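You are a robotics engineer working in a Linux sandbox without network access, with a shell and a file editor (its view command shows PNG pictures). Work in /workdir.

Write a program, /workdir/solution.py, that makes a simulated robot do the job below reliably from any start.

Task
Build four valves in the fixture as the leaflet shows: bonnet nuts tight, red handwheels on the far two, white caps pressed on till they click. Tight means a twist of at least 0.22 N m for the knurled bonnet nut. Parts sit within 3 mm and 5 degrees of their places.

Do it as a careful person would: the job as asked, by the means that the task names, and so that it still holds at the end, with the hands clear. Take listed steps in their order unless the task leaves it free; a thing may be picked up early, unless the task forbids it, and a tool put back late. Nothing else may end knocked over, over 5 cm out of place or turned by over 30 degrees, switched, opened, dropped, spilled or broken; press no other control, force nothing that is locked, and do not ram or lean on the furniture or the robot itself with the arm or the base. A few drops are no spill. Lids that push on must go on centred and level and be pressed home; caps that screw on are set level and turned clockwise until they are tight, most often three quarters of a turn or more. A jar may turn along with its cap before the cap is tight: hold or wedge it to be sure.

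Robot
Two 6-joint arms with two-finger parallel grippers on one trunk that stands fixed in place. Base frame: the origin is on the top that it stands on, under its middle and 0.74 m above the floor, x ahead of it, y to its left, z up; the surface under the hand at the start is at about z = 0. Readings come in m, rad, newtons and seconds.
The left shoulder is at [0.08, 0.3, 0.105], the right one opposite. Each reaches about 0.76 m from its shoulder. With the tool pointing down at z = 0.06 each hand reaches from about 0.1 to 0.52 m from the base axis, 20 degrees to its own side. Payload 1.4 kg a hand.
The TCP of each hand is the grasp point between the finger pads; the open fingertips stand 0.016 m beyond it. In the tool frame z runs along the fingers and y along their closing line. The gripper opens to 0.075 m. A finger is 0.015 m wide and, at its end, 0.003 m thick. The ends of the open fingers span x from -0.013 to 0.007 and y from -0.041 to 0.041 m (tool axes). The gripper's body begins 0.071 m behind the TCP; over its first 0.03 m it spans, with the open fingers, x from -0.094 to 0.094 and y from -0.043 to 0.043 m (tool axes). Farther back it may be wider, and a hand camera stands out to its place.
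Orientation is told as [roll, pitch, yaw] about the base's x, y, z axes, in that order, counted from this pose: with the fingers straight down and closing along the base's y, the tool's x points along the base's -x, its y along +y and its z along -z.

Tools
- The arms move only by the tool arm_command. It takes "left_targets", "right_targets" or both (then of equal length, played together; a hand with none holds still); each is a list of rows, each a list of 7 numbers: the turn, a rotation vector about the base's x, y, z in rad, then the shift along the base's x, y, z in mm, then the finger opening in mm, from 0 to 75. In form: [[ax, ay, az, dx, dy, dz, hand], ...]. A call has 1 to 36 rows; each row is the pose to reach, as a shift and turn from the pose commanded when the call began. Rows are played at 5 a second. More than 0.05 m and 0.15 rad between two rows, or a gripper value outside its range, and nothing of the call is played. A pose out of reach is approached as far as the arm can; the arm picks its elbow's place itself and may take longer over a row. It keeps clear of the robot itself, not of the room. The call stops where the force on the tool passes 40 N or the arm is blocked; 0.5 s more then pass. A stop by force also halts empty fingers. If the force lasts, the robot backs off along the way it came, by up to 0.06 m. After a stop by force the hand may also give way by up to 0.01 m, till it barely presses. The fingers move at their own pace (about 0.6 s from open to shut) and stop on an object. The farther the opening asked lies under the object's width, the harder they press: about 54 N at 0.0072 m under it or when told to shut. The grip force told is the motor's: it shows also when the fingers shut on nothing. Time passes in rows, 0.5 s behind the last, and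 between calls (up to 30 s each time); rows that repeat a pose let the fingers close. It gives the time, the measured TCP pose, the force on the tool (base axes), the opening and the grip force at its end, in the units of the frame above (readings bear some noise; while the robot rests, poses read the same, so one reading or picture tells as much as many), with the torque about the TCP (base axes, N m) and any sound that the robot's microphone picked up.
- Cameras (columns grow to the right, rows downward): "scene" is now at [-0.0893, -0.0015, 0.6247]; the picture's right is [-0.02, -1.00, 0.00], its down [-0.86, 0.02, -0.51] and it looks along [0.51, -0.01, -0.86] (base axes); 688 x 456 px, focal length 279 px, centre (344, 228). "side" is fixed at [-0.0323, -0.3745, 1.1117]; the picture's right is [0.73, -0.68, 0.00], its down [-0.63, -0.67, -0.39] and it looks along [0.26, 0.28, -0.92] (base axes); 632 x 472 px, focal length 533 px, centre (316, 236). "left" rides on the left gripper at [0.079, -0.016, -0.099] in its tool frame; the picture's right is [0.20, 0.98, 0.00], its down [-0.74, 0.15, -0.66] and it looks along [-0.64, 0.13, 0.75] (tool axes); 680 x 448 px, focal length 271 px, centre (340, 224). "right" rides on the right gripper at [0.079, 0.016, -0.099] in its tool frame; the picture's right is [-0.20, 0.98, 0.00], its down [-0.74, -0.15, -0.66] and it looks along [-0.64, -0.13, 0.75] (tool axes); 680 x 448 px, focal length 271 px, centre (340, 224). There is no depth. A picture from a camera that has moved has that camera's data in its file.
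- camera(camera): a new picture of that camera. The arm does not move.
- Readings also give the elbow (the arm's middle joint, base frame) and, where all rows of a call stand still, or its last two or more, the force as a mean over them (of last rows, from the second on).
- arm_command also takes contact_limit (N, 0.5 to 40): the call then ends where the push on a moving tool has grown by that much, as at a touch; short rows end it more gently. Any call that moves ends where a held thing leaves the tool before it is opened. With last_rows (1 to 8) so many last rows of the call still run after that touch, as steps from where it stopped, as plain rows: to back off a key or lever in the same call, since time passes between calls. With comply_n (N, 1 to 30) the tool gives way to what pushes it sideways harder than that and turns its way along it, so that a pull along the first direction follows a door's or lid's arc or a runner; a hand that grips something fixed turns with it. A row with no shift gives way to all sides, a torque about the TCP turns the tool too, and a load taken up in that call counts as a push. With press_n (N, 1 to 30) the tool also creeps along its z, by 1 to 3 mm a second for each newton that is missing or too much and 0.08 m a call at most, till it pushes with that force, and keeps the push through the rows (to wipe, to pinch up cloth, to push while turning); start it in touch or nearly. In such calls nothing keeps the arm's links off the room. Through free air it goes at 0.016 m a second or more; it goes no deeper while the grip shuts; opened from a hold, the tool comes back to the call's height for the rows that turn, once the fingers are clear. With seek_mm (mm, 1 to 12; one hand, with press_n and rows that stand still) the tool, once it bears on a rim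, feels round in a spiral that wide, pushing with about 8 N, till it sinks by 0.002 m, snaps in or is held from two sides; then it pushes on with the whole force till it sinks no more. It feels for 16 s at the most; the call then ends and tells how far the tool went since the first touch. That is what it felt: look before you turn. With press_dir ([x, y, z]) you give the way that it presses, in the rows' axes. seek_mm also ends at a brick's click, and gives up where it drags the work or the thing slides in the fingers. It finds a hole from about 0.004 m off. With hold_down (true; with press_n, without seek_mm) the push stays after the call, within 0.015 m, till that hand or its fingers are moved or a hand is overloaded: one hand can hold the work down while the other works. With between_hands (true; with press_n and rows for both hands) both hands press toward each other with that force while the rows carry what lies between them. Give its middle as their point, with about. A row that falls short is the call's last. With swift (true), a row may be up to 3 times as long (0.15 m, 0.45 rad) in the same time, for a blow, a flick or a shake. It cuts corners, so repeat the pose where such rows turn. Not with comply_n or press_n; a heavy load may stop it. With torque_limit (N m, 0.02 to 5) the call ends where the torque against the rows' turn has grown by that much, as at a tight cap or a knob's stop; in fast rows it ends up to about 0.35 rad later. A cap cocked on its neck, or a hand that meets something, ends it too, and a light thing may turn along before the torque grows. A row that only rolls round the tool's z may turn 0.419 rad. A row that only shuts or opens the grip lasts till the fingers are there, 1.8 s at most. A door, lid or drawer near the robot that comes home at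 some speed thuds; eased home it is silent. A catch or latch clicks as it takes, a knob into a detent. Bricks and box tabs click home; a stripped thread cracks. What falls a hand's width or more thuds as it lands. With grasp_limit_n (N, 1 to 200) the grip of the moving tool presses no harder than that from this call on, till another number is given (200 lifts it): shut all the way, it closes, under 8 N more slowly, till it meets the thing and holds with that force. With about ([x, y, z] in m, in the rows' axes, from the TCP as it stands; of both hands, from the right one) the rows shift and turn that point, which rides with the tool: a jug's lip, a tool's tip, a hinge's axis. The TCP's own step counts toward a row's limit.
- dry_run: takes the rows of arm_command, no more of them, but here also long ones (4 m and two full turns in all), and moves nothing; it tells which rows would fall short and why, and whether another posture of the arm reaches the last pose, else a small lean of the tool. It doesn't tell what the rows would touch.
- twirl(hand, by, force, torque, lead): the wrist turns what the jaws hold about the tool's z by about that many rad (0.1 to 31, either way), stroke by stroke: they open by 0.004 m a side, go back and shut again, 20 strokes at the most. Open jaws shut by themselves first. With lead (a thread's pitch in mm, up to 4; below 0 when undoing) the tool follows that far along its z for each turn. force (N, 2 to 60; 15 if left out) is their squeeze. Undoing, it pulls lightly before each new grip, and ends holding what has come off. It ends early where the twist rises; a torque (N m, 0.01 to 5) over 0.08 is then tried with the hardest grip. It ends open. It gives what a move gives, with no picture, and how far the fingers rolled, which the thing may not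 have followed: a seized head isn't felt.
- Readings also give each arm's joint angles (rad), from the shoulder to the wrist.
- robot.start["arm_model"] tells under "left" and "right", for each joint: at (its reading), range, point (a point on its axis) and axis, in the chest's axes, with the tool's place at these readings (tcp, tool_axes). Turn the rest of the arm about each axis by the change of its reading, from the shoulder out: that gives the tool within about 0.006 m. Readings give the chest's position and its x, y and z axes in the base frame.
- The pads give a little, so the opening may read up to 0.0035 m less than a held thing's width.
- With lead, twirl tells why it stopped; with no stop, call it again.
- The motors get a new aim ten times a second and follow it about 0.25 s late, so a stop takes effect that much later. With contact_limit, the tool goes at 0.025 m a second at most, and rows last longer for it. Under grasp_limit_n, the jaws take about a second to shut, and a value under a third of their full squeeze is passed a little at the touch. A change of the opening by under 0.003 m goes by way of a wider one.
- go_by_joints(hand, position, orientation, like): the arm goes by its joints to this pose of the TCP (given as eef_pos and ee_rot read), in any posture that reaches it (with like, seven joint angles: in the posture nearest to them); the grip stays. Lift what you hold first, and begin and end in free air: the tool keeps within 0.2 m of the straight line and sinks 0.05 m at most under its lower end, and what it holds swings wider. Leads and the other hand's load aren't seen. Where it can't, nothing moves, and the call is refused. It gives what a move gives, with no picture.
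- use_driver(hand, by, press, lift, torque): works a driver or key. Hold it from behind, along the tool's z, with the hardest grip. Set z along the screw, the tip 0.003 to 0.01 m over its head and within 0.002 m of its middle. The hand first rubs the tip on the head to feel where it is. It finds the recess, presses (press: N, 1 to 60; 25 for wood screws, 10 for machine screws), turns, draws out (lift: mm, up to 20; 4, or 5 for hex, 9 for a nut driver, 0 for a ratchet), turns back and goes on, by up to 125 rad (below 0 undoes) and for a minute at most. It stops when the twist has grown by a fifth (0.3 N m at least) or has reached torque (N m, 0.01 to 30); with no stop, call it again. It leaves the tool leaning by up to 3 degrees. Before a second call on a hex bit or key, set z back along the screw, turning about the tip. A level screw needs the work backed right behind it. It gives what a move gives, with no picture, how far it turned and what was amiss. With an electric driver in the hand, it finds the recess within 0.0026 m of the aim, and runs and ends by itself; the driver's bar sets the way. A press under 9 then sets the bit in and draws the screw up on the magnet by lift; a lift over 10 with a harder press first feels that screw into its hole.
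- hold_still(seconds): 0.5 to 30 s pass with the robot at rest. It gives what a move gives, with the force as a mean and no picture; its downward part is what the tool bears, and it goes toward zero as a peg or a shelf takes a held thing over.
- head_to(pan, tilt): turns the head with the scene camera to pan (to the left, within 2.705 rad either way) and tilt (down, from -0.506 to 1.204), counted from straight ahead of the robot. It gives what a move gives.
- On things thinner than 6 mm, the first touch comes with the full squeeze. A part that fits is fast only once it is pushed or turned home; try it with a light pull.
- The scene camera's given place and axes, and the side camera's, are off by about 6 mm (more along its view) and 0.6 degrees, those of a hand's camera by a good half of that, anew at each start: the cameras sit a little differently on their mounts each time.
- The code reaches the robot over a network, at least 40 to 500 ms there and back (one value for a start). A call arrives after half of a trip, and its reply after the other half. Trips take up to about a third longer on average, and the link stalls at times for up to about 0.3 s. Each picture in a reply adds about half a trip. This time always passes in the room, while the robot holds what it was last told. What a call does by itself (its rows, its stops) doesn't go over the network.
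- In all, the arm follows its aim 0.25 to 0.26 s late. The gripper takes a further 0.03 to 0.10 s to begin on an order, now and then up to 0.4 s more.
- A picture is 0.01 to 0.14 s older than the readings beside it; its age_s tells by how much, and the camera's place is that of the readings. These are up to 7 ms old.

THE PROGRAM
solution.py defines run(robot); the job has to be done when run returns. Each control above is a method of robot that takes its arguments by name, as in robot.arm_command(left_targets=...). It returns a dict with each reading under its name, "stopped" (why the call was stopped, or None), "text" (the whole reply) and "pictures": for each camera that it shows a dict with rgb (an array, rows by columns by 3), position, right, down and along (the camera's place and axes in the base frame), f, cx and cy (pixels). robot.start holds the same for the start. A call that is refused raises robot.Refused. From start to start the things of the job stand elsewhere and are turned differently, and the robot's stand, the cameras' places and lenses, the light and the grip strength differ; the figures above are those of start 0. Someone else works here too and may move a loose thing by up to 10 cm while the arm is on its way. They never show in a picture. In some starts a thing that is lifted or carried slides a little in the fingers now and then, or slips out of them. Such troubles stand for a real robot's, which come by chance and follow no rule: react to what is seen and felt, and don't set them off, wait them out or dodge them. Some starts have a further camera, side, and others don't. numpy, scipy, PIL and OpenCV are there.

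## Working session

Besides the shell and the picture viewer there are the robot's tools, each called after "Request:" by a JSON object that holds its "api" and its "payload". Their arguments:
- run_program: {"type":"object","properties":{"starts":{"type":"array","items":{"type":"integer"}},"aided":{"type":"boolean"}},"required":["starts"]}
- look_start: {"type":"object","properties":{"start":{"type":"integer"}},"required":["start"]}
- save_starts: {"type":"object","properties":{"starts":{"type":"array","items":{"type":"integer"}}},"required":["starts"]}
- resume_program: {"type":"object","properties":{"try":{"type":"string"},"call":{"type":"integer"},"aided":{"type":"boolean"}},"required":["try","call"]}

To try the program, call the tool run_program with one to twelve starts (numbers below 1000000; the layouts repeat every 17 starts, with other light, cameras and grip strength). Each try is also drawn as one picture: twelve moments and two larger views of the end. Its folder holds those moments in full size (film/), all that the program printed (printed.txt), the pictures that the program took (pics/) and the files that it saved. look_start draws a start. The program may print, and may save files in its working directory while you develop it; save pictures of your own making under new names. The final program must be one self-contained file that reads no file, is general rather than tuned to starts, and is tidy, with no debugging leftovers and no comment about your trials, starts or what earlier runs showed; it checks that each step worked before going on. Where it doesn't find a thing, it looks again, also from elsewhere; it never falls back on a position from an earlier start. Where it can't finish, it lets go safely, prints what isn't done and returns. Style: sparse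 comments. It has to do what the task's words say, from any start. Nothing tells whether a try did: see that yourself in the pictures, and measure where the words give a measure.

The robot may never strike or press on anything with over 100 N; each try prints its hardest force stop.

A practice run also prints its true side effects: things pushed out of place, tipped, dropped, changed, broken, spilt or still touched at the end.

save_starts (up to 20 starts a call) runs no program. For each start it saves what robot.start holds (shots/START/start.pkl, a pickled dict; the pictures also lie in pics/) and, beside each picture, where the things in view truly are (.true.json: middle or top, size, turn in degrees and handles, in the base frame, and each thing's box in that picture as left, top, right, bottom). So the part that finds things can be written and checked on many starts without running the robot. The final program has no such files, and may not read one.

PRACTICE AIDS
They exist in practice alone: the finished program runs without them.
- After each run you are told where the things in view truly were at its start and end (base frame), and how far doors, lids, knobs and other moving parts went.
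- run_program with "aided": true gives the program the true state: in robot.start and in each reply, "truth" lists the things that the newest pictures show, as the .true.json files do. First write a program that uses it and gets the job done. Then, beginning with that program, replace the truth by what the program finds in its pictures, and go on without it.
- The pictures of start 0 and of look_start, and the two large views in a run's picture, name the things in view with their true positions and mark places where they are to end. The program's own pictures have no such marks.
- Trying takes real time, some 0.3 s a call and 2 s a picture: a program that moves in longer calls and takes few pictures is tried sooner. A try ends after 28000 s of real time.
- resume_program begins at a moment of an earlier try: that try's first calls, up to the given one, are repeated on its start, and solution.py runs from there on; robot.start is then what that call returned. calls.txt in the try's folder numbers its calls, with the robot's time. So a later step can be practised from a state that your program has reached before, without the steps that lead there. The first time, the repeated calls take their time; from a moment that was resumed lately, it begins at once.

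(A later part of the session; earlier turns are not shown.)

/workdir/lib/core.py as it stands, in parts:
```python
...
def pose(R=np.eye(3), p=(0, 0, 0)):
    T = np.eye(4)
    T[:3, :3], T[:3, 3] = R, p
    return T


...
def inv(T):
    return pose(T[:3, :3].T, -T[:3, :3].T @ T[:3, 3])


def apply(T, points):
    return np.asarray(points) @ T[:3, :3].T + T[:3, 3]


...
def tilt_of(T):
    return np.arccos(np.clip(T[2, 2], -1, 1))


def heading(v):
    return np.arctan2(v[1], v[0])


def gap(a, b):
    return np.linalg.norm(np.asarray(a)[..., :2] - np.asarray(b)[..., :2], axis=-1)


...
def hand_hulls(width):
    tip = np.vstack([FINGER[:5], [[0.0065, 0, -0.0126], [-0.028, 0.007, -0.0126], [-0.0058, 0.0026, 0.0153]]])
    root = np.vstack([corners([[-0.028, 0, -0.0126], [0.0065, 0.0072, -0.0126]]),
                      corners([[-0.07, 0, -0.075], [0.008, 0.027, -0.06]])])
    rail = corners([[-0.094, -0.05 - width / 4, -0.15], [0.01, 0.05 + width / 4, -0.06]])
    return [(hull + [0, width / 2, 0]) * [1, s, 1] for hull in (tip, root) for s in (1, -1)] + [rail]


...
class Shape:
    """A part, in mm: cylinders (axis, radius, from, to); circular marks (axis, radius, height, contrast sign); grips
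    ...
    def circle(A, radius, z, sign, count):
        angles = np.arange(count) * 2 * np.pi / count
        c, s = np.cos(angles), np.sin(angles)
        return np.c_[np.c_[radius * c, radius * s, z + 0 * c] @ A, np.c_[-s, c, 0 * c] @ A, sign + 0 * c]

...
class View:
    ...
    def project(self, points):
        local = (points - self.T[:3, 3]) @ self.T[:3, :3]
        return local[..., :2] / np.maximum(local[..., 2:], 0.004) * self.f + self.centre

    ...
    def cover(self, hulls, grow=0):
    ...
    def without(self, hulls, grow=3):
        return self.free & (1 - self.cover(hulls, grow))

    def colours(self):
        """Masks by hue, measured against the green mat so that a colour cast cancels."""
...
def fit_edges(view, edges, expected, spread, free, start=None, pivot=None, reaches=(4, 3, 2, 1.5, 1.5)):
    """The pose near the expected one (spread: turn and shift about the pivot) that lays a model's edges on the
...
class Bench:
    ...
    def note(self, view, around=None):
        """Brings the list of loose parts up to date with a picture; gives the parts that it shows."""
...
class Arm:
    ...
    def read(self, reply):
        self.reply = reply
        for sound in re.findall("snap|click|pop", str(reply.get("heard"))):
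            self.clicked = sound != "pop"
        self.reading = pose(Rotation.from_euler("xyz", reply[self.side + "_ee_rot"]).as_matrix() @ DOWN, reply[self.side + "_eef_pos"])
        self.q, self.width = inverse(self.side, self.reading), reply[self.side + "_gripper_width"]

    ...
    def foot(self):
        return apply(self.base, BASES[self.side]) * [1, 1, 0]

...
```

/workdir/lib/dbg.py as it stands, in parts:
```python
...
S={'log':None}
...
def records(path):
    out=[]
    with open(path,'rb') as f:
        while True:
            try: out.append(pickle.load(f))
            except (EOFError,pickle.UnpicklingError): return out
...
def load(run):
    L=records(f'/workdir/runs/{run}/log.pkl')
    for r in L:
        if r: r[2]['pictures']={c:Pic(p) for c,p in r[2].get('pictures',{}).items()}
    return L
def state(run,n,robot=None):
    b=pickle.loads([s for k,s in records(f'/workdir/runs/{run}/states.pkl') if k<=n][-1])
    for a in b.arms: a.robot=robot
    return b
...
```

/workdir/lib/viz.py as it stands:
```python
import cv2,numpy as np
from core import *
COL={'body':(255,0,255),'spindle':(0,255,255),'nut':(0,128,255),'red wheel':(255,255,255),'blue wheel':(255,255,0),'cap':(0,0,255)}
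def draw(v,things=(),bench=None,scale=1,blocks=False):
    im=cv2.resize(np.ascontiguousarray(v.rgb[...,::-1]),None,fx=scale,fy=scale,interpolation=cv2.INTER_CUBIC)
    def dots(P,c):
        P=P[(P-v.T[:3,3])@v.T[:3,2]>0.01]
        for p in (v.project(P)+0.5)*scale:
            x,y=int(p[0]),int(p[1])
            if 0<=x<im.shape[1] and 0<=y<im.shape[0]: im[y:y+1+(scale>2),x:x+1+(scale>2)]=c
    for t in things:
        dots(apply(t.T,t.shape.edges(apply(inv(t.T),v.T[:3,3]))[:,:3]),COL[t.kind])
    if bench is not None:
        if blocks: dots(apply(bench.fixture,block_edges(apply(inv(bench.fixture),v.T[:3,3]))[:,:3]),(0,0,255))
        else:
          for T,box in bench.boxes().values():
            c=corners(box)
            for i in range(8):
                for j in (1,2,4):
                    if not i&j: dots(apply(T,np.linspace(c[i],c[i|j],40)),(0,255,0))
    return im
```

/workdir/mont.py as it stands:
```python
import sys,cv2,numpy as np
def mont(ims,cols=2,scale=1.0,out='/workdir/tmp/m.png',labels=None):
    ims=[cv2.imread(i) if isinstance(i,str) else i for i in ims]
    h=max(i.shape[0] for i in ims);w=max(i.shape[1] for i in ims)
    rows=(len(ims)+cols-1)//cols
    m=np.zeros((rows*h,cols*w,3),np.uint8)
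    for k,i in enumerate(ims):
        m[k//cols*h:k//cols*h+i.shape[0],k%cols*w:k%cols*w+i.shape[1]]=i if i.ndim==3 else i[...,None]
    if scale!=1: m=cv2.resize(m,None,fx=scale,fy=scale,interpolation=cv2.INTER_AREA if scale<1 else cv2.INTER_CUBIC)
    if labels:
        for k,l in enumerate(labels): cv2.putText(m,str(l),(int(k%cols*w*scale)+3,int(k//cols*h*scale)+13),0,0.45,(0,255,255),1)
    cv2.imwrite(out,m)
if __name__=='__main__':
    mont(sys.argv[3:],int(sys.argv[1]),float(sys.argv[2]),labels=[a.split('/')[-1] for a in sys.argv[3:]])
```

```bash
cd /workdir; cp -r src tmp/src_017; grep -n -E "FETCH|FASTEN|PUSH|SLID|TROUBLE|GIVING UP|SEARCH|plan|>>" runs/017_start18/trace.txt | head -40; cat tmp/tr.sh; cat snaps.py
```

```text
1:54    >> dry_run ['every row is in reach']
2:78 FETCH left body [490.9 383.7 25.3]
4:81 plan 2 [216.7 152.0 26.6] lean 0.20 0.20 tilt 0.29 0.00
18:102 FETCH left body [416.5 -34.5 23.9]
20:105 plan 0 [312.7 151.8 26.6] lean 0.29 0.30 tilt 0.31 0.00
34:126 FETCH left body [63.9 99.0 23.7]
35:127    >> dry_run ['every row is in reach']
37:130    >> dry_run ['every row is in reach']
38:131 plan 1 [312.4 41.8 26.6] lean 0.10 0.10 tilt 0.24 0.00
42:138    >> dry_run ['every row is in reach']
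53:150 FETCH right body [6.7 -154.1 24.0]
54:152    >> dry_run ['every row is in reach']
56:157    >> dry_run ['every row is in reach']
57:158 plan 3 [216.4 42.0 26.6] lean 0.20 0.20 tilt 0.52 0.00
61:167    >> dry_run ['every row is in reach']
71:178 FETCH left spindle [213.5 392.3 32.8]
73:182 plan 2 [216.7 152.0 43.3] lean 0.20 0.20 tilt 0.12 0.00
89:199 FETCH left spindle [404.6 337.5 32.5]
91:202 plan 0 [312.7 151.8 43.3] lean 0.20 0.20 tilt 0.06 0.00
107:222 FETCH left spindle [273.6 537.7 32.4]
109:225 plan 3 [216.4 42.0 43.3] lean 0.20 0.20 tilt 0.13 0.00
130:248 FETCH left spindle [215.2 516.8 32.8]
132:251 plan 1 [312.4 41.8 43.3] lean 0.20 0.20 tilt 0.08 0.00
152:276 FETCH left nut [201.4 -145.9 8.7]
154:279 plan 2 [216.7 152.0 63.0] lean 0.20 0.20 tilt 0.06 0.00
188:323 FASTEN left nut [216.3 152.4 71.2]
195:352    >> arm_command ['stopped in row 17 (left hand): the torque grew by the amount asked; the commanded pose is now the measured one']
207:367 FETCH right nut [312.4 -311.2 8.8]
209:371 plan 3 [216.4 42.0 63.0] lean 0.20 0.19 tilt 0.17 0.00
268:450 FASTEN right nut [216.1 41.8 72.0]
275:482    >> arm_command ['stopped in row 16 (right hand): the torque grew by the amount asked; the commanded pose is now the measured one']
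284:492 FETCH right nut [482.0 -97.4 9.3]
286:496 plan 1 [312.4 41.8 63.0] lean 0.20 0.19 tilt 0.17 0.00
393:644 FASTEN right nut [312.5 41.2 71.6]
400:676    >> arm_command ['stopped in row 16 (right hand): the torque grew by the amount asked; the commanded pose is now the measured one']
408:686 FETCH left nut [85.2 -54.5 9.0]
409:688    >> dry_run ['every row is in reach']
411:691    >> dry_run ['every row is in reach']
412:692 plan 0 [312.7 151.8 63.0] lean 0.10 0.10 tilt 0.10 0.00
416:700    >> dry_run ['every row is in reach']
#!/bin/bash
# tr.sh run a b
awk -v a=$2 -v b=$3 '$1>=a && $1<=b' /workdir/runs/$1/trace.txt | grep -v '>> dry_run \[.All' | cut -c1-${4:-220}
# snaps.py run cols scale crop(all|x0,y0,x1,y1) n|a-b|tag ... -> tmp/m.png with model overlays
import sys; sys.path[:0]=['/workdir/lib','/workdir']
from dbg import *
from viz import *
from mont import mont
run,cols,scale,crop=sys.argv[1:5]; scale=float(scale)
L=load(run); R=records(f'/workdir/runs/{run}/snaps.pkl'); ims=[];lab=[]
tags=[a for a in sys.argv[5:] if not a[0].isdigit()]; idx=[]
for a in sys.argv[5:]:
    if a[0].isdigit(): x=a.split('-'); idx+=range(int(x[0]),int(x[-1])+1)
for n,tag,T,things in R:
    if (not idx or n in idx) and (not tags or tag in tags):
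        v=View(list(L[n][2]['pictures'].values())[0]); v.T=T
        im=draw(v,[Thing(k,P) for k,P in things],scale=scale)
        if crop!='all':
            x0,y0,x1,y1=(int(int(c)*scale) for c in crop.split(',')); im=im[y0:y1,x0:x1]
        ims.append(im); lab.append(f'{n} {tag}')
mont(ims,int(cols),1,labels=lab)
```

View /workdir/runs/017_start18/film.png

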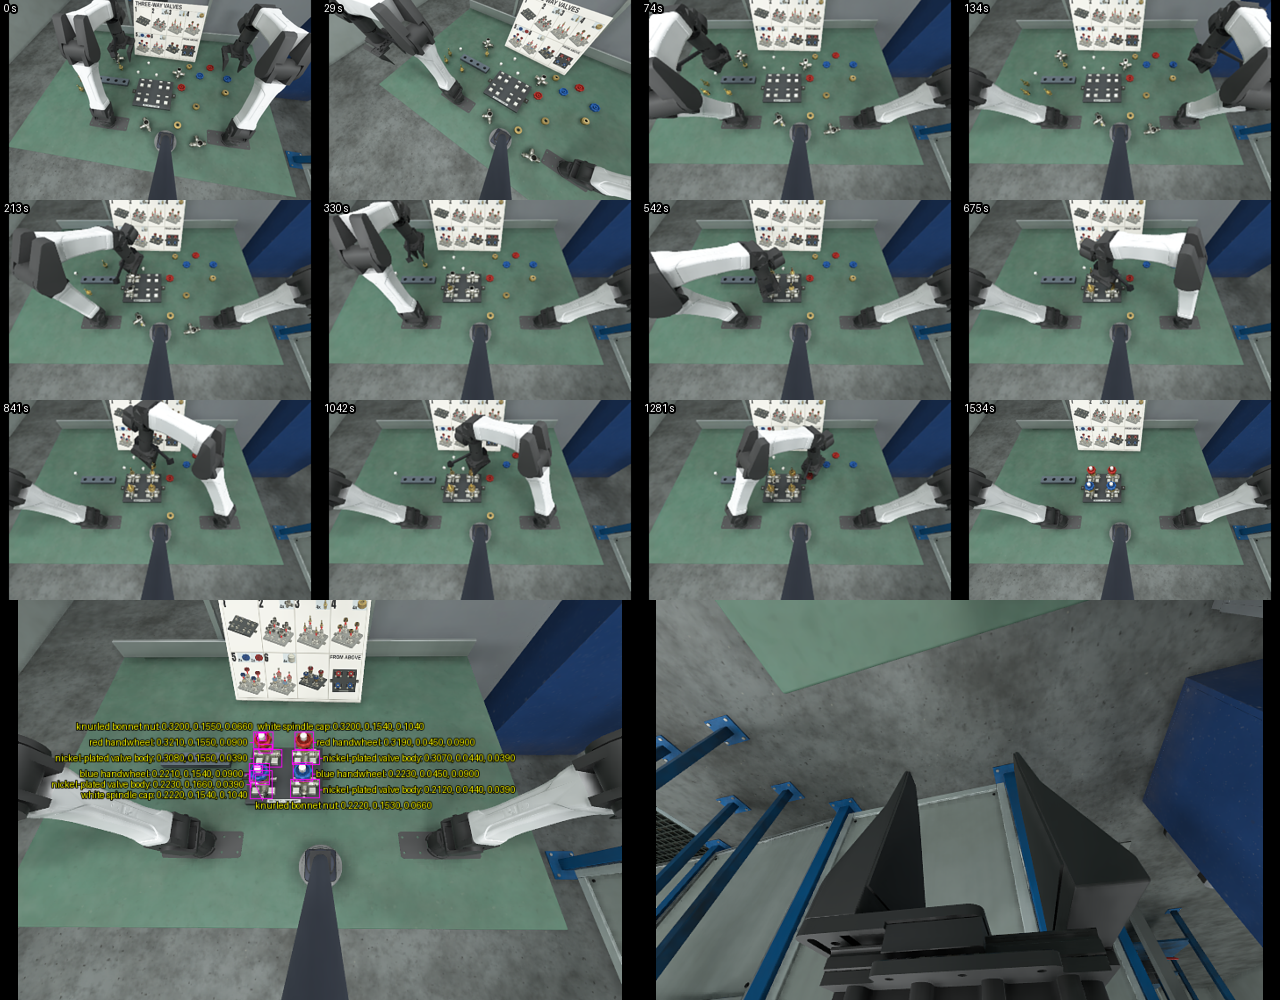

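```bash
cd /workdir; python3 - <<'E'
import sys; sys.path[:0]=['/workdir/lib']
from dbg import *
L=load('017_start18'); last=None
for n,r in enumerate(L):
    B=[(t['centre'],t['yaw'],t['tilt']) for t in r[2].get('truth') or [] if 'body' in t['name'] and (np.hypot(t['centre'][0]-0.22,t['centre'][1]-0.155)<0.03 or np.hypot(t['centre'][0]-0.484,t['centre'][1]-0.385)<0.11)]
    if B and (last is None or abs(B[0][1]-last)>2): print(n,r[0],B); last=B[0][1]
E
tmp/tr.sh 017_start18 78 102; python3 snaps.py 017_start18 3 1 all 78-102
```

```text
0 start [([0.484, 0.385, 0.025], -83.0, 0)]
89 arm_command [([0.221, 0.169, 0.066], -179.0, 0)]
330 arm_command [([0.223, 0.166, 0.04], 176.0, 1)]
78 FETCH left body [490.9 383.7 25.3]
80 hover body True body [490.9 383.7 25.3] [0.92 -1.37 0.07] 0.97 tilt 0.29
81 plan 2 [216.7 152.0 26.6] lean 0.20 0.20 tilt 0.29 0.00
84 close look [-0.6 3.4 -0.3] -0.46 0.47
86 grip 28.10 [-0.51 -0.27 -1.02] [0.19 0.74 -0.48 -0.40 0.11 0.42]
87 held [0.35 -0.05 -1.03] -1.09 0.01 0.53
90 sight [0.12 0.06 -0.29]
90 hold 0.51 0.55  [-0.63 0.03 -0.07] [0.01 -0.00 -0.01]
95 aligned 0 [0.00 0.00 0.00] [0.7 -0.7 16.9]
96 sink 19.40 [-0.1 0.8 -5.5] [0.30 -1.30 -2.10]
97 sink 12.78 [-0.4 -0.0 -6.6] [-0.50 0.20 -0.70]
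98 sink 6.68 [0.2 0.3 -6.1] [-0.10 -1.50 -1.60]
99 sink 6.50 [-0.00 -0.19 -0.18] [1.4 -1.9 5.0]
99 sunk [0.39 0.05 -1.50] [0.35 0.31 -1.33]
102 sight [-1.05 -0.76 -0.04]
102 mounted body 2 [-0.09 -0.17 -1.93] 0.00 0.53 169
102 FETCH left body [416.5 -34.5 23.9]
```

View /workdir/tmp/m.png

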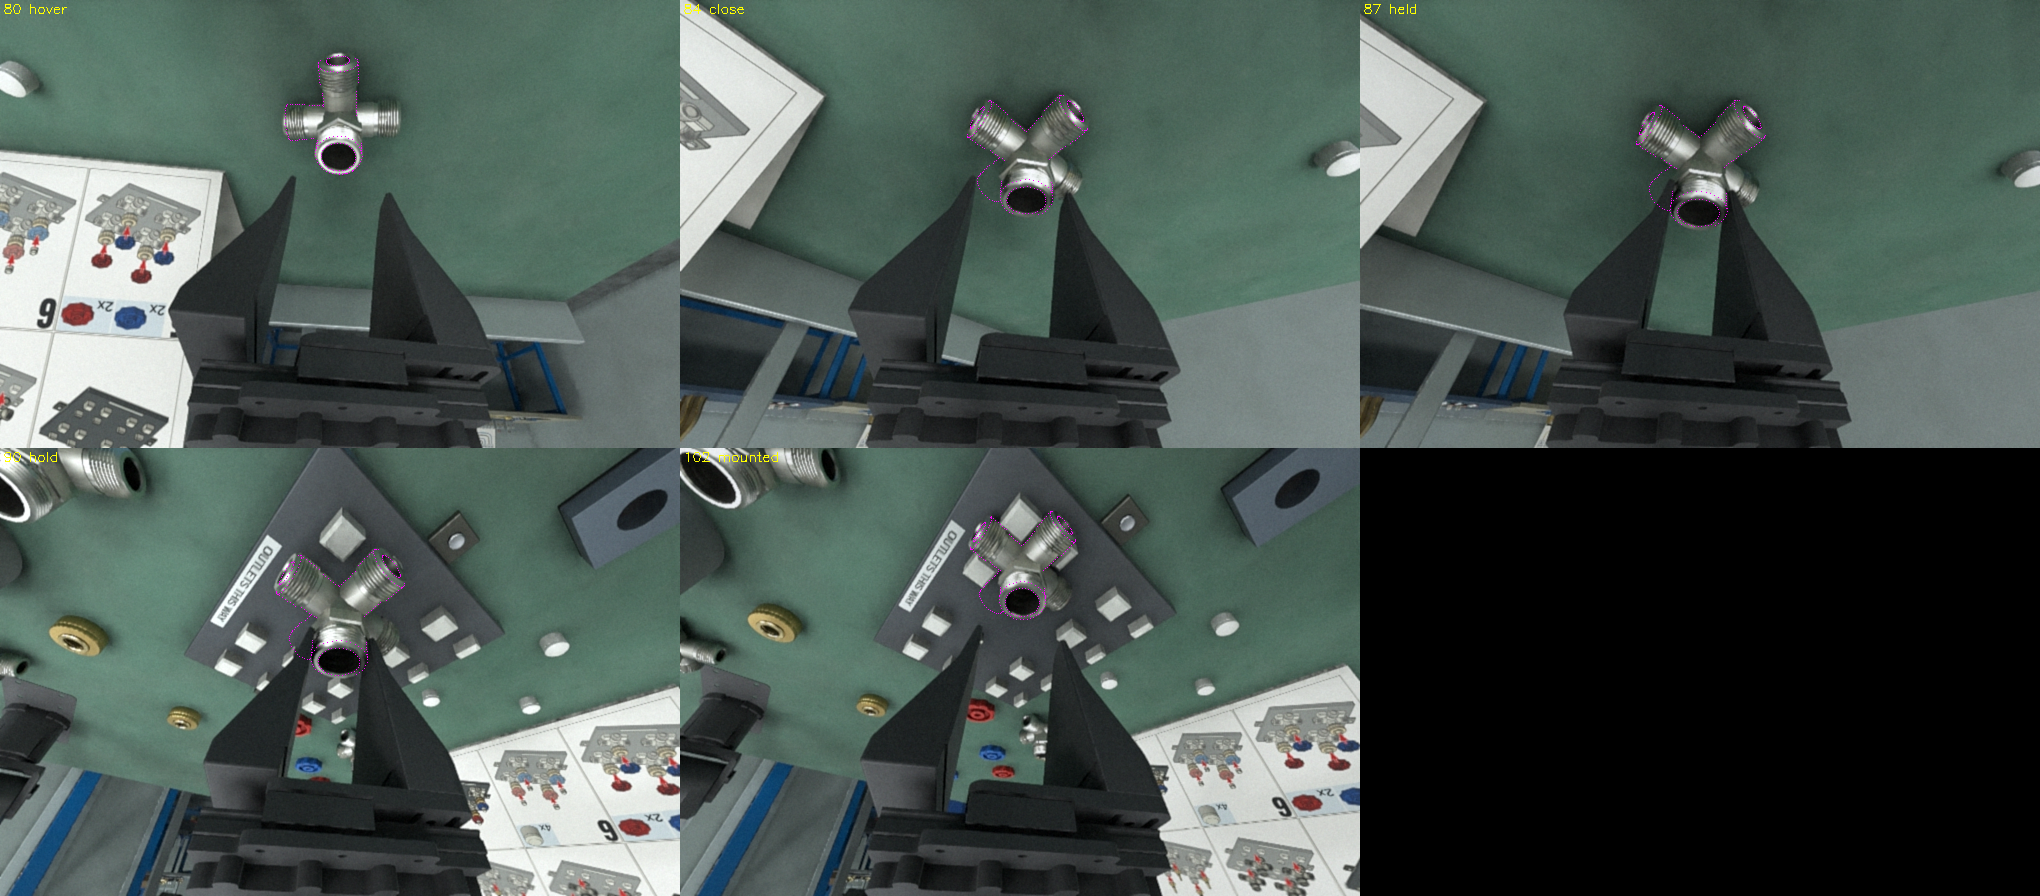

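```bash
cd /workdir; cat > tmp/rv.py <<'E'
# helpers: view(run,n) -> bench, arm, view as at call n
import os; os.environ['OPENBLAS_NUM_THREADS']='1'
import sys; sys.path[:0]=['/workdir/lib','/workdir']
from dbg import *
import core
from core import *
from viz import draw
from mont import mont
_C={}
def data(run):
    if run not in _C:
        _C.clear(); _C[run]=(load(run),records(f'/workdir/runs/{run}/snaps.pkl'),records(f'/workdir/runs/{run}/states.pkl'))
    return _C[run]
def view_at(run,n):
    L,R,St=data(run); b=pickle.loads([s for k,s in St if k<n][-1] if St[0][0]<n else St[0][1])
    for a in b.arms:
        a.read(next(L[k][2] for k in range(n,-1,-1) if 'left_eef_pos' in L[k][2]))
    cam=L[n][1]['camera']; v=View(L[n][2]['pictures'][cam])
    if cam=='scene': return b,None,v
    a=b.arms[cam=='right']
    v.T=a.mount; v.free=v.without(hand_hulls(a.width),2); v.T=a.T@a.mount
    for k,tag,T,things in R:
        if k==n: a.drift=T@inv(v.T)@a.drift; v.T=T; break
    return b,a,v
E
cat > tmp/x1.py <<'E'
from rv import *
b,a,v=view_at('017_start18',80); core.VERBOSE=True; S['echo']=1
t=min(b.loose,key=lambda t:gap(t.middle,[0.49,0.384])); print(np.degrees(heading(t.T[:,0])),t.merit)
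orig=core.Blob; M=[]
class B(orig):
    def __init__(s,view,mask,free,pixel): M.append((mask,free)); orig.__init__(s,view,mask,free,pixel)
core.Blob=B
seen=b.note(v,t.middle); print(np.degrees(heading(t.T[:,0])),t.merit)
mont([v.rgb]+[np.dstack([m*255,f*100,f*0]) for m,f in M],3,1)
E
cd tmp; python3 x1.py
```

```text
5.973214790320586 0.748824721326313
cand 0 body 0.46 0.86 0.65
cand 0 body 0.29 0.82 0.71
cand 1 body 82.27 0.81 0.34
cand 1 body 45.79 0.76 0.35
cand 1 body 121.42 0.76 0.33
cand 1 body 83.68 0.76 0.51
cand 1 body 123.04 0.63 0.33
cand 1 body 46.33 0.76 0.33
cand 1 body 83.72 0.75 0.45
cand 0 cap 0.02 0.62 0.45
cand 1 cap 89.72 0.51 0.57
cand 1 cap 90.19 0.56 0.44
cand 1 cap 90.02 0.63 0.48
cand 2 cap 114.86 0.64 0.50
cand 2 cap 62.77 0.62 0.51
cand 2 cap 147.71 0.66 0.40
cand 2 cap 31.04 0.67 0.48
cand 2 cap 175.39 0.62 0.53
cand 2 cap 176.25 0.62 0.51
cand 2 cap 86.58 0.65 0.51
cand 2 cap 174.15 0.65 0.51
cand 2 cap 86.36 0.51 0.64
cand 2 cap 174.50 0.65 0.51
cand 2 cap 45.57 0.56 0.54
cand 2 cap 137.72 0.65 0.52
95.35107389403133 0.972997006480846
```

View /workdir/tmp/m.png

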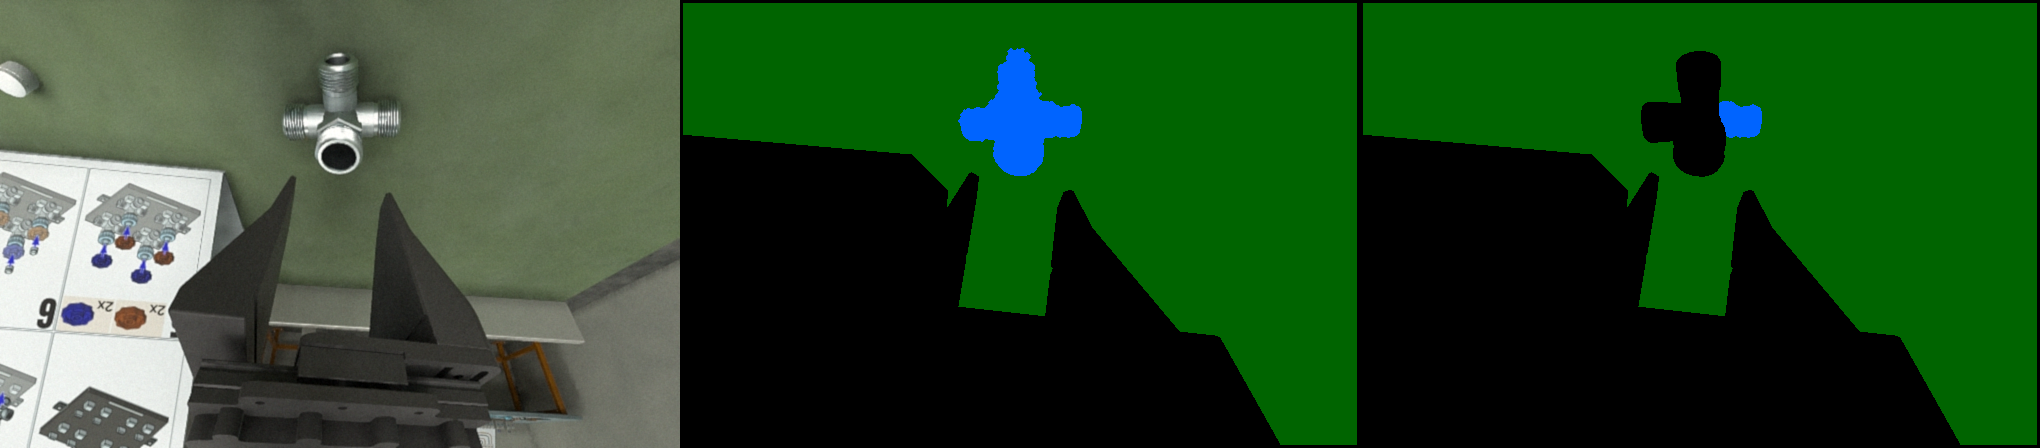

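```bash
cd /workdir; cat > tmp/x2.py <<'E'
from rv import *
import glob
PIPE = Shape([(0, 10.55, 14, 23), (0, 11.5, 23, 36.2), (0, 10.3, 36.2, 37.5)], [(0, 6.7, 37.5, -1), (0, 11.5, 36.2, 0)], [(0, 30, 23)], [])
NECK = Shape([(2,15,-12,38.6)],[(2,1,0,0)],[(2,0,0)],[])
out=[]
for run in sys.argv[2:]:
    L,R,St=data(run)
    for n,tag,T,things in R:
        if n>330: break
        things=[t for t in things[:1] if t[0]=='body' and tilt_of(t[1])<0.3]
        if not things or tag not in('hover','close','held','mounted'): continue
        if tag=='mounted' and any(k==n and g=='hold' for k,g,_,_ in R): continue
        b,a,v=view_at(run,n); T=things[0][1]; m=v.colours()
        Q=[T@pose(R_) for R_ in YAWS[::6]]
        cov=[v.cover([apply(q,h) for h in PIPE.hulls]) for q in Q]
        row=[]
        for k,q in enumerate(Q):
            free=v.free&v.without([apply(T,NECK.points)]+[apply(p,h) for j,p in enumerate(Q) if j!=k for h in PIPE.hulls],2)
            A=cov[k]&free
            _,share,count=fit_edges(v,PIPE.edges,q,[0.002,0.002,0.02,0.0005,0.0005,0.0005],free,reaches=(2,1.5))
            row.append([A.sum()/max(cov[k].sum(),1),(A&m['pale']).sum()/max(A.sum(),1),share,count, v.soft.mean(2)[A>0].std()/v.soft.mean(2)[A>0].mean() if A.any() else 0])
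        out.append((run,n,tag,np.array(row)))
pickle.dump(out,open(sys.argv[1],'wb'))
E
cd tmp; python3 x2.py a.pkl 017_start{3,4,5,6,8,10} 015_start{0,1,2,7} & python3 x2.py b.pkl 017_start{12,13,14,15,17,18} 015_start{9,10,11,16}; wait
cat > x3.py <<'E'
import pickle,numpy as np
np.set_printoptions(precision=2,suppress=True,linewidth=200)
D=pickle.load(open('a.pkl','rb'))+pickle.load(open('b.pkl','rb'))
for tag in ('hover','close','held','mounted'):
    A=np.array([d[3] for d in D if d[2]==tag])
    for name,X in (('absent',A[:,0]),('present',A[:,1:].reshape(-1,5))):
        for lo,hi in ((0.05,0.25),(0.25,0.5),(0.5,1.1)):
            Y=X[(X[:,0]>lo)&(X[:,0]<=hi)]
            if len(Y): print(tag,name,lo,len(Y),'sil',np.percentile(Y[:,1],[0,5,50,95,100]),'edge',np.percentile(Y[:,2],[0,5,50,95,100]),'tex',np.percentile(Y[:,4],[0,5,50,95,100]))
E
python3 x3.py
```

```text
hover absent 0.05 4 sil [0. 0. 0. 0. 0.] edge [0. 0. 0. 0. 0.] tex [0.01 0.01 0.02 0.03 0.03]
hover absent 0.25 4 sil [0.   0.   0.   0.07 0.08] edge [0.   0.   0.02 0.13 0.14] tex [0.05 0.05 0.08 0.22 0.25]
hover absent 0.5 27 sil [0.   0.   0.   0.02 0.9 ] edge [0.   0.   0.   0.09 0.33] tex [0.04 0.04 0.08 0.15 0.43]
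hover present 0.05 5 sil [0.66 0.67 0.78 0.97 0.98] edge [0.44 0.46 0.75 0.88 0.89] tex [0.17 0.18 0.28 0.31 0.32]
hover present 0.25 9 sil [0.79 0.79 0.83 0.91 0.91] edge [0.52 0.53 0.74 0.89 0.93] tex [0.25 0.25 0.32 0.4  0.4 ]
hover present 0.5 111 sil [0.69 0.73 0.82 0.91 0.97] edge [0.   0.39 0.7  0.88 0.94] tex [0.29 0.32 0.41 0.53 0.59]
close absent 0.05 9 sil [0.   0.   0.   0.02 0.02] edge [0.   0.   0.   0.09 0.15] tex [0.01 0.02 0.04 0.06 0.06]
close absent 0.25 9 sil [0.   0.   0.01 0.77 0.94] edge [0.   0.   0.   0.35 0.47] tex [0.04 0.05 0.07 0.4  0.41]
close absent 0.5 46 sil [0.   0.   0.   0.05 0.14] edge [0.   0.   0.   0.08 0.19] tex [0.03 0.03 0.09 0.14 0.16]
close present 0.05 9 sil [0.66 0.68 0.88 0.97 0.98] edge [0.4  0.4  0.59 0.85 0.85] tex [0.17 0.18 0.28 0.38 0.38]
close present 0.25 15 sil [0.   0.53 0.84 0.93 0.98] edge [0.06 0.33 0.72 0.86 0.89] tex [0.05 0.18 0.34 0.48 0.55]
close present 0.5 208 sil [0.63 0.7  0.8  0.88 0.94] edge [0.22 0.39 0.67 0.83 0.95] tex [0.29 0.35 0.43 0.53 0.79]
held absent 0.05 6 sil [0.   0.   0.02 0.24 0.3 ] edge [0.   0.   0.   0.19 0.21] tex [0.04 0.04 0.07 0.28 0.31]
held absent 0.25 6 sil [0.   0.   0.01 0.68 0.89] edge [0.   0.   0.   0.28 0.37] tex [0.04 0.04 0.09 0.36 0.41]
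held absent 0.5 42 sil [0.   0.   0.   0.07 0.18] edge [0.   0.   0.   0.08 0.21] tex [0.04 0.05 0.09 0.13 0.14]
held present 0.05 15 sil [0.   0.32 0.74 0.93 0.93] edge [0.   0.22 0.73 0.87 0.88] tex [0.05 0.15 0.29 0.33 0.34]
held present 0.25 7 sil [0.63 0.66 0.78 0.88 0.89] edge [0.52 0.55 0.68 0.86 0.86] tex [0.3  0.32 0.41 0.5  0.5 ]
held present 0.5 203 sil [0.57 0.68 0.78 0.86 0.95] edge [0.22 0.34 0.65 0.85 0.97] tex [0.29 0.36 0.44 0.56 0.86]
mounted absent 0.05 10 sil [0.03 0.03 0.22 1.   1.  ] edge [0.   0.   0.   0.06 0.06] tex [0.02 0.02 0.04 0.25 0.38]
mounted absent 0.25 7 sil [0.12 0.14 1.   1.   1.  ] edge [0.   0.   0.   0.06 0.09] tex [0.03 0.03 0.04 0.14 0.15]
mounted absent 0.5 45 sil [0.21 0.26 0.9  1.   1.  ] edge [0.   0.   0.   0.28 0.38] tex [0.03 0.05 0.14 0.26 0.3 ]
mounted present 0.05 10 sil [0.96 0.98 1.   1.   1.  ] edge [0.7 0.7 0.8 1.  1. ] tex [0.11 0.12 0.2  0.24 0.26]
mounted present 0.25 18 sil [1. 1. 1. 1. 1.] edge [0.36 0.54 0.77 0.91 0.95] tex [0.14 0.18 0.24 0.33 0.35]
mounted present 0.5 206 sil [0.94 1.   1.   1.   1.  ] edge [0.23 0.4  0.67 0.83 0.91] tex [0.26 0.29 0.35 0.45 0.9 ]
```

```bash
cd /workdir/tmp; cat > x3.py <<'E'
import pickle,numpy as np
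np.set_printoptions(precision=2,suppress=True,linewidth=200)
D=pickle.load(open('a.pkl','rb'))+pickle.load(open('b.pkl','rb'))
for name,f in (('edge',lambda X:np.minimum(X[...,0]/0.15,1)*(np.minimum(X[...,2],0.6)-0.3)),('min',lambda X:np.minimum(X[...,0]/0.15,1)*(np.minimum(np.minimum(X[...,1],X[...,2]),0.6)-0.3))):
  for tag in ('hover','close','held','mounted'):
    E=[d for d in D if d[2]==tag]; e=f(np.array([d[3] for d in E]))
    m=e-e.min(1,keepdims=True)
    print(name,tag,'false',[(d[0][4:],d[1],round(x,2)) for d,x in zip(E,m[:,0]) if x>0],'missed',np.sort(m[m[:,0]==0,1:].ravel())[:8])
E
python3 x3.py
```

```text
edge hover false [('start18', 80, np.float64(0.03))] missed [0.   0.09 0.13 0.16 0.18 0.18 0.22 0.25]
edge close false [('start18', 84, np.float64(0.42))] missed [0.   0.06 0.11 0.14 0.15 0.16 0.18 0.18]
edge held false [('start17', 188, np.float64(0.06)), ('start18', 87, np.float64(0.37)), ('start10', 265, np.float64(0.04))] missed [0.   0.01 0.05 0.06 0.07 0.08 0.09 0.14]
edge mounted false [('start18', 102, np.float64(0.02))] missed [0.06 0.09 0.1  0.1  0.12 0.12 0.14 0.16]
min hover false [('start18', 80, np.float64(0.03))] missed [0.   0.09 0.13 0.16 0.18 0.18 0.22 0.25]
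min close false [('start18', 84, np.float64(0.47))] missed [0.   0.06 0.15 0.16 0.18 0.18 0.18 0.2 ]
min held false [('start17', 188, np.float64(0.06)), ('start18', 87, np.float64(0.37)), ('start10', 265, np.float64(0.04))] missed [0.   0.01 0.05 0.06 0.07 0.08 0.14 0.15]
min mounted false [('start18', 102, np.float64(0.02))] missed [0.06 0.09 0.1  0.1  0.12 0.12 0.14 0.16]
```

```bash
cd /workdir; grep -n "face_seen\|check_face\|flipped\|face_is_right" src/*.py; grep -n -E "FETCH|FASTEN|PUSH|SLID|TROUBLE|GIVING UP|SEARCH|plan|hover" runs/017_start5/trace.txt | sed -n '/cap/,$p' | cut -c1-200 | head -80
```

```text
src/c_bench.py:20:        self.origin, self.failures, self.fast, self.face_seen = T, 0, False, False
src/c_bench.py:33:    def check_face(self, view, free):
src/c_bench.py:35:        right = face_is_right(view, self.shape, self.T, free)
src/c_bench.py:36:        self.face_seen |= right is not None
src/c_bench.py:37:        if not (self.face_seen or self.T[2, 2] > -0.9 or not self.shape.hollow if right is None else right):
src/c_bench.py:38:            self.T = sharpen(view, self.shape, flipped(self.shape, self.T), free)[0]
src/c_bench.py:99:def flipped(shape, T):
src/c_bench.py:103:def face_is_right(view, shape, T, free):
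src/c_bench.py:145:                    guesses = [T, flipped(shape, T)] if shape.hollow and not rarity else [T]
src/c_bench.py:155:    return best[1] and best[1].check_face(view, free)
src/c_bench.py:311:                    if old.kind == new.kind and old.face_seen > new.face_seen and old.T[:, 2] @ new.T[:, 2] < -0.8:
src/c_bench.py:312:                        new.T = flipped(new.shape, new.T)
src/c_bench.py:314:                    old.face_seen |= new.face_seen
src/g_job.py:28:            thing.check_face(view, view.free)
src/g_job.py:77:    if share > 0.5 and not thing.face_seen and thing.check_face(view, view.free).T[:3, 2] @ top < 0:
src/g_job.py:139:    thing.T, thing.eye, thing.face_seen = thing.shape.resting(R, thing.middle), thing.middle + UP, abs(R[2, 2]) < 0.5
503:836 FETCH left cap [539.2 242.1 7.5]
504:841 hover cap True cap [539.2 242.1 7.5] [0.52 -2.65 0.32] 1.13 tilt 0.06
505:842 plan 2 [280.8 113.0 96.5] lean 0.20 0.19 tilt 0.06 0.00
521:860 FETCH left cap [491.0 78.2 7.3]
522:862 hover cap True cap [491.0 78.2 7.3] [-0.22 -1.83 0.63] 1.14 tilt 0.06
523:863 plan 0 [376.8 113.2 96.5] lean 0.20 0.19 tilt 0.06 0.00
538:883 FETCH left cap [449.1 120.0 7.3]
539:885 hover cap True cap [449.1 120.0 7.3] [-0.93 -0.23 0.32] 1.12 tilt 0.04
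540:886 plan 3 [281.0 3.0 96.5] lean 0.20 0.19 tilt 0.04 0.00
556:902 FETCH right cap [116.0 254.4 7.6]
558:904 TROUBLE no way to get at the cap
559:904 FETCH left cap [116.0 254.4 7.6]
604:948 TROUBLE no way to get at the cap
605:948 FETCH left cap [116.0 254.4 7.6]
606:948 PUSH
675:1016 TROUBLE no way to get at the cap
676:1016 FETCH right cap [116.0 254.4 7.6]
677:1016 PUSH
688:1026 TROUBLE no way to get at the cap
689:1026 FETCH SEARCH cap [array([0.116, 0.254, 0.008])]
690:1032 FETCH SEARCH cap [array([0.116, 0.254, 0.008])]
692:1064 FETCH left cap [116.0 252.6 7.0]
695:1066 TROUBLE no way to get at the cap
696:1066 FETCH left cap [116.0 252.6 7.0]
697:1066 PUSH
708:1076 TROUBLE no way to get at the cap
709:1076 FETCH SEARCH cap [array([0.116, 0.253, 0.007])]
710:1106 FETCH SEARCH cap [array([0.116, 0.253, 0.007])]
711:1112 FETCH SEARCH cap [array([0.116, 0.253, 0.007])]
712:1142 FETCH SEARCH cap [array([0.116, 0.253, 0.007])]
713:1171 GIVING UP not every cap could be found and fitted
```

```bash
cd /workdir; tmp/tr.sh 017_start5 902 1030 260 | awk 'NR<14 || NR%8==0'; python3 - <<'E'
import sys; sys.path[:0]=['/workdir/tmp']
from rv import *
L,R,St=data('017_start5')
b=state('017_start5',902); print([a.foot() for a in b.arms])
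ims=[]
for n in range(1026,1064):
    if L[n][0]=='camera':
        b,a,v=view_at('017_start5',n); c=v.project(np.array([0.116,0.254,0.007])).astype(int)
        if 0<c[0]<680 and 0<c[1]<448:
            im=v.rgb.copy(); cv2.circle(im,c,14,(255,0,255),1); ims.append(im[...,::-1]); print(n)
mont(ims[:6],3,1)
E
```

```text
902 sight [0.66 -0.08 0.37]
902 mounted cap 3 [-0.82 -0.55 0.21] 0.00 0.90 55
902 FETCH right cap [116.0 254.4 7.6]
904    >> dry_run ['right hand would fall short: row 24, 25, 26 (row 24: the arm would meet the other arm; short by 0.012 m and 0.017 rad; no clear posture reaches the last pose from here)']
904 TROUBLE no way to get at the cap
904 FETCH left cap [116.0 254.4 7.6]
905    >> dry_run ["left hand would fall short: row 13, 14, 15, 16, 17, 18, 19 (row 13: the arm would meet the robot's body; short by 0.015 m and 0.07 rad; no clear posture reaches the last pose from here; it does with the tool turned by [-0.209, 0.14, 0.087] 
906    >> dry_run ["left hand would fall short: row 12, 13, 14, 15, 16, 17, 18, 19, 20, 21, 22 (row 12: the arm would meet the robot's body; short by 0.004 m and 0.017 rad; no clear posture reaches the last pose from here; it does with the tool turned by [-0.2
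907    >> dry_run ["left hand would fall short: row 13, 14, 15, 16, 17, 18, 19 (row 13: the arm would meet the robot's body; short by 0.015 m and 0.07 rad; no clear posture reaches the last pose from here; it does with the tool turned by [-0.209, 0.14, 0.087] 
908    >> dry_run ["left hand would fall short: row 14, 15, 16, 17, 18, 19, 20 (row 14: the arm would meet the robot's body; short by 0.015 m and 0.07 rad; no clear posture reaches the last pose from here; it does with the tool turned by [-0.209, 0.14, 0.087] 
909    >> dry_run ["left hand would fall short: row 15, 16, 17, 18, 19, 20, 21 (row 15: the arm would meet the robot's body; short by 0.015 m and 0.052 rad; no clear posture reaches the last pose from here; it does with the tool turned by [-0.209, 0.14, 0.087]
910    >> dry_run ["left hand would fall short: row 18, 19, 20, 21, 22, 23, 24 (row 18: the arm would meet the robot's body; short by 0.01 m and 0.035 rad; no clear posture reaches the last pose from here; it does with the tool turned by [-0.209, 0.14, 0.087] 
911    >> dry_run ["left hand would fall short: row 23, 24, 25, 26, 27, 28, 29 (row 23: the arm would meet the robot's body; short by 0.004 m and 0.017 rad; no clear posture reaches the last pose from here; it does with the tool turned by [-0.209, 0.14, 0.087]
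914    >> dry_run ["left hand would fall short: row 17, 18, 19, 20, 21 (row 17: the arm would meet the robot's body; short by 0.021 m and 0.035 rad; no clear posture reaches the last pose from here; it does with the tool turned by [-0.209, 0.14, 0.087] rad abo
922    >> dry_run ["left hand would fall short: row 13, 14, 15, 16, 17, 18, 19 (row 13: the arm would meet the robot's body; short by 0.013 m and 0.052 rad; another posture of the arm reaches the last pose)"]
930    >> dry_run ["left hand would fall short: row 13, 14, 15, 16, 17, 18, 19, 20, 21, 22 (row 13: the arm would meet the robot's body; short by 0.019 m and 0.105 rad; another posture of the arm reaches the last pose)"]
938    >> dry_run ["left hand would fall short: row 13, 14, 15, 16, 17, 19 (row 13: the arm would meet the robot's body; short by 0.01 m and 0.035 rad; another posture of the arm reaches the last pose)"]
946    >> dry_run ["left hand would fall short: row 15, 16, 17, 18, 19, 21 (row 15: the arm would meet the robot's body; short by 0.01 m and 0.052 rad; another posture of the arm reaches the last pose)"]
951    >> dry_run ["left hand would fall short: row 13, 14, 15, 16, 17, 18, 19, 20 (row 13: the arm would meet the robot's body; short by 0.004 m and 0.017 rad; no clear posture reaches the last pose from here; it does with the tool turned by [0.017, 0.244, 0.
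959    >> dry_run ["left hand would fall short: row 12, 13, 14, 15, 16, 17, 18 (row 12: the arm would meet the robot's body; short by 0.022 m and 0.087 rad; no clear posture reaches the last pose from here; it does with the tool turned by [-0.209, 0.087, 0.122
967    >> dry_run ["left hand would fall short: row 21, 22, 23, 24, 25, 26, 27 (row 21: the arm would meet the robot's body; short by 0.013 m and 0.035 rad; no clear posture reaches the last pose from here; it does with the tool turned by [-0.209, 0.087, 0.122
975    >> dry_run ["left hand would fall short: row 25, 26, 27, 28, 29, 30, 31 (row 25: the arm would meet the robot's body; short by 0.004 m and 0.017 rad; another posture of the arm reaches the last pose)"]
983    >> dry_run ["left hand would fall short: row 19, 20, 21, 22, 23 (row 19: the arm would meet the robot's body; short by 0.023 m and 0.017 rad; no clear posture reaches the last pose from here)"]
991    >> dry_run ["left hand would fall short: row 19, 20, 21, 22, 23, 24, 25 (row 19: the arm would meet the robot's body; short by 0.022 m and 0.035 rad; no clear posture reaches the last pose from here)"]
999    >> dry_run ["left hand would fall short: row 17, 18, 19, 20, 21, 22, 23 (row 17: the arm would meet the robot's body; short by 0.013 m and 0.035 rad; another posture of the arm reaches the last pose)"]
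1007    >> dry_run ["left hand would fall short: row 19, 20 (row 19: the arm would meet the robot's body; short by 0.018 m and 0.07 rad; no clear posture reaches the last pose from here)"]
1015    >> dry_run ["left hand would fall short: row 22, 23, 24, 25, 26, 27 (row 22: the arm would meet the robot's body; short by 0.013 m and 0.017 rad; no clear posture reaches the last pose from here)"]
1020    >> dry_run ["right hand would fall short: row 31, 32 (row 31: the arm would meet the robot's body; short by 0.028 m and 0.035 rad; no clear posture reaches the last pose from here)"]
1026 FETCH SEARCH cap [array([0.116, 0.254, 0.008])]
[array([0.059, 0.308, 0.   ]), array([ 0.072, -0.296,  0.   ])]
1028
1030
1032
1035
1037
1039
1041
```

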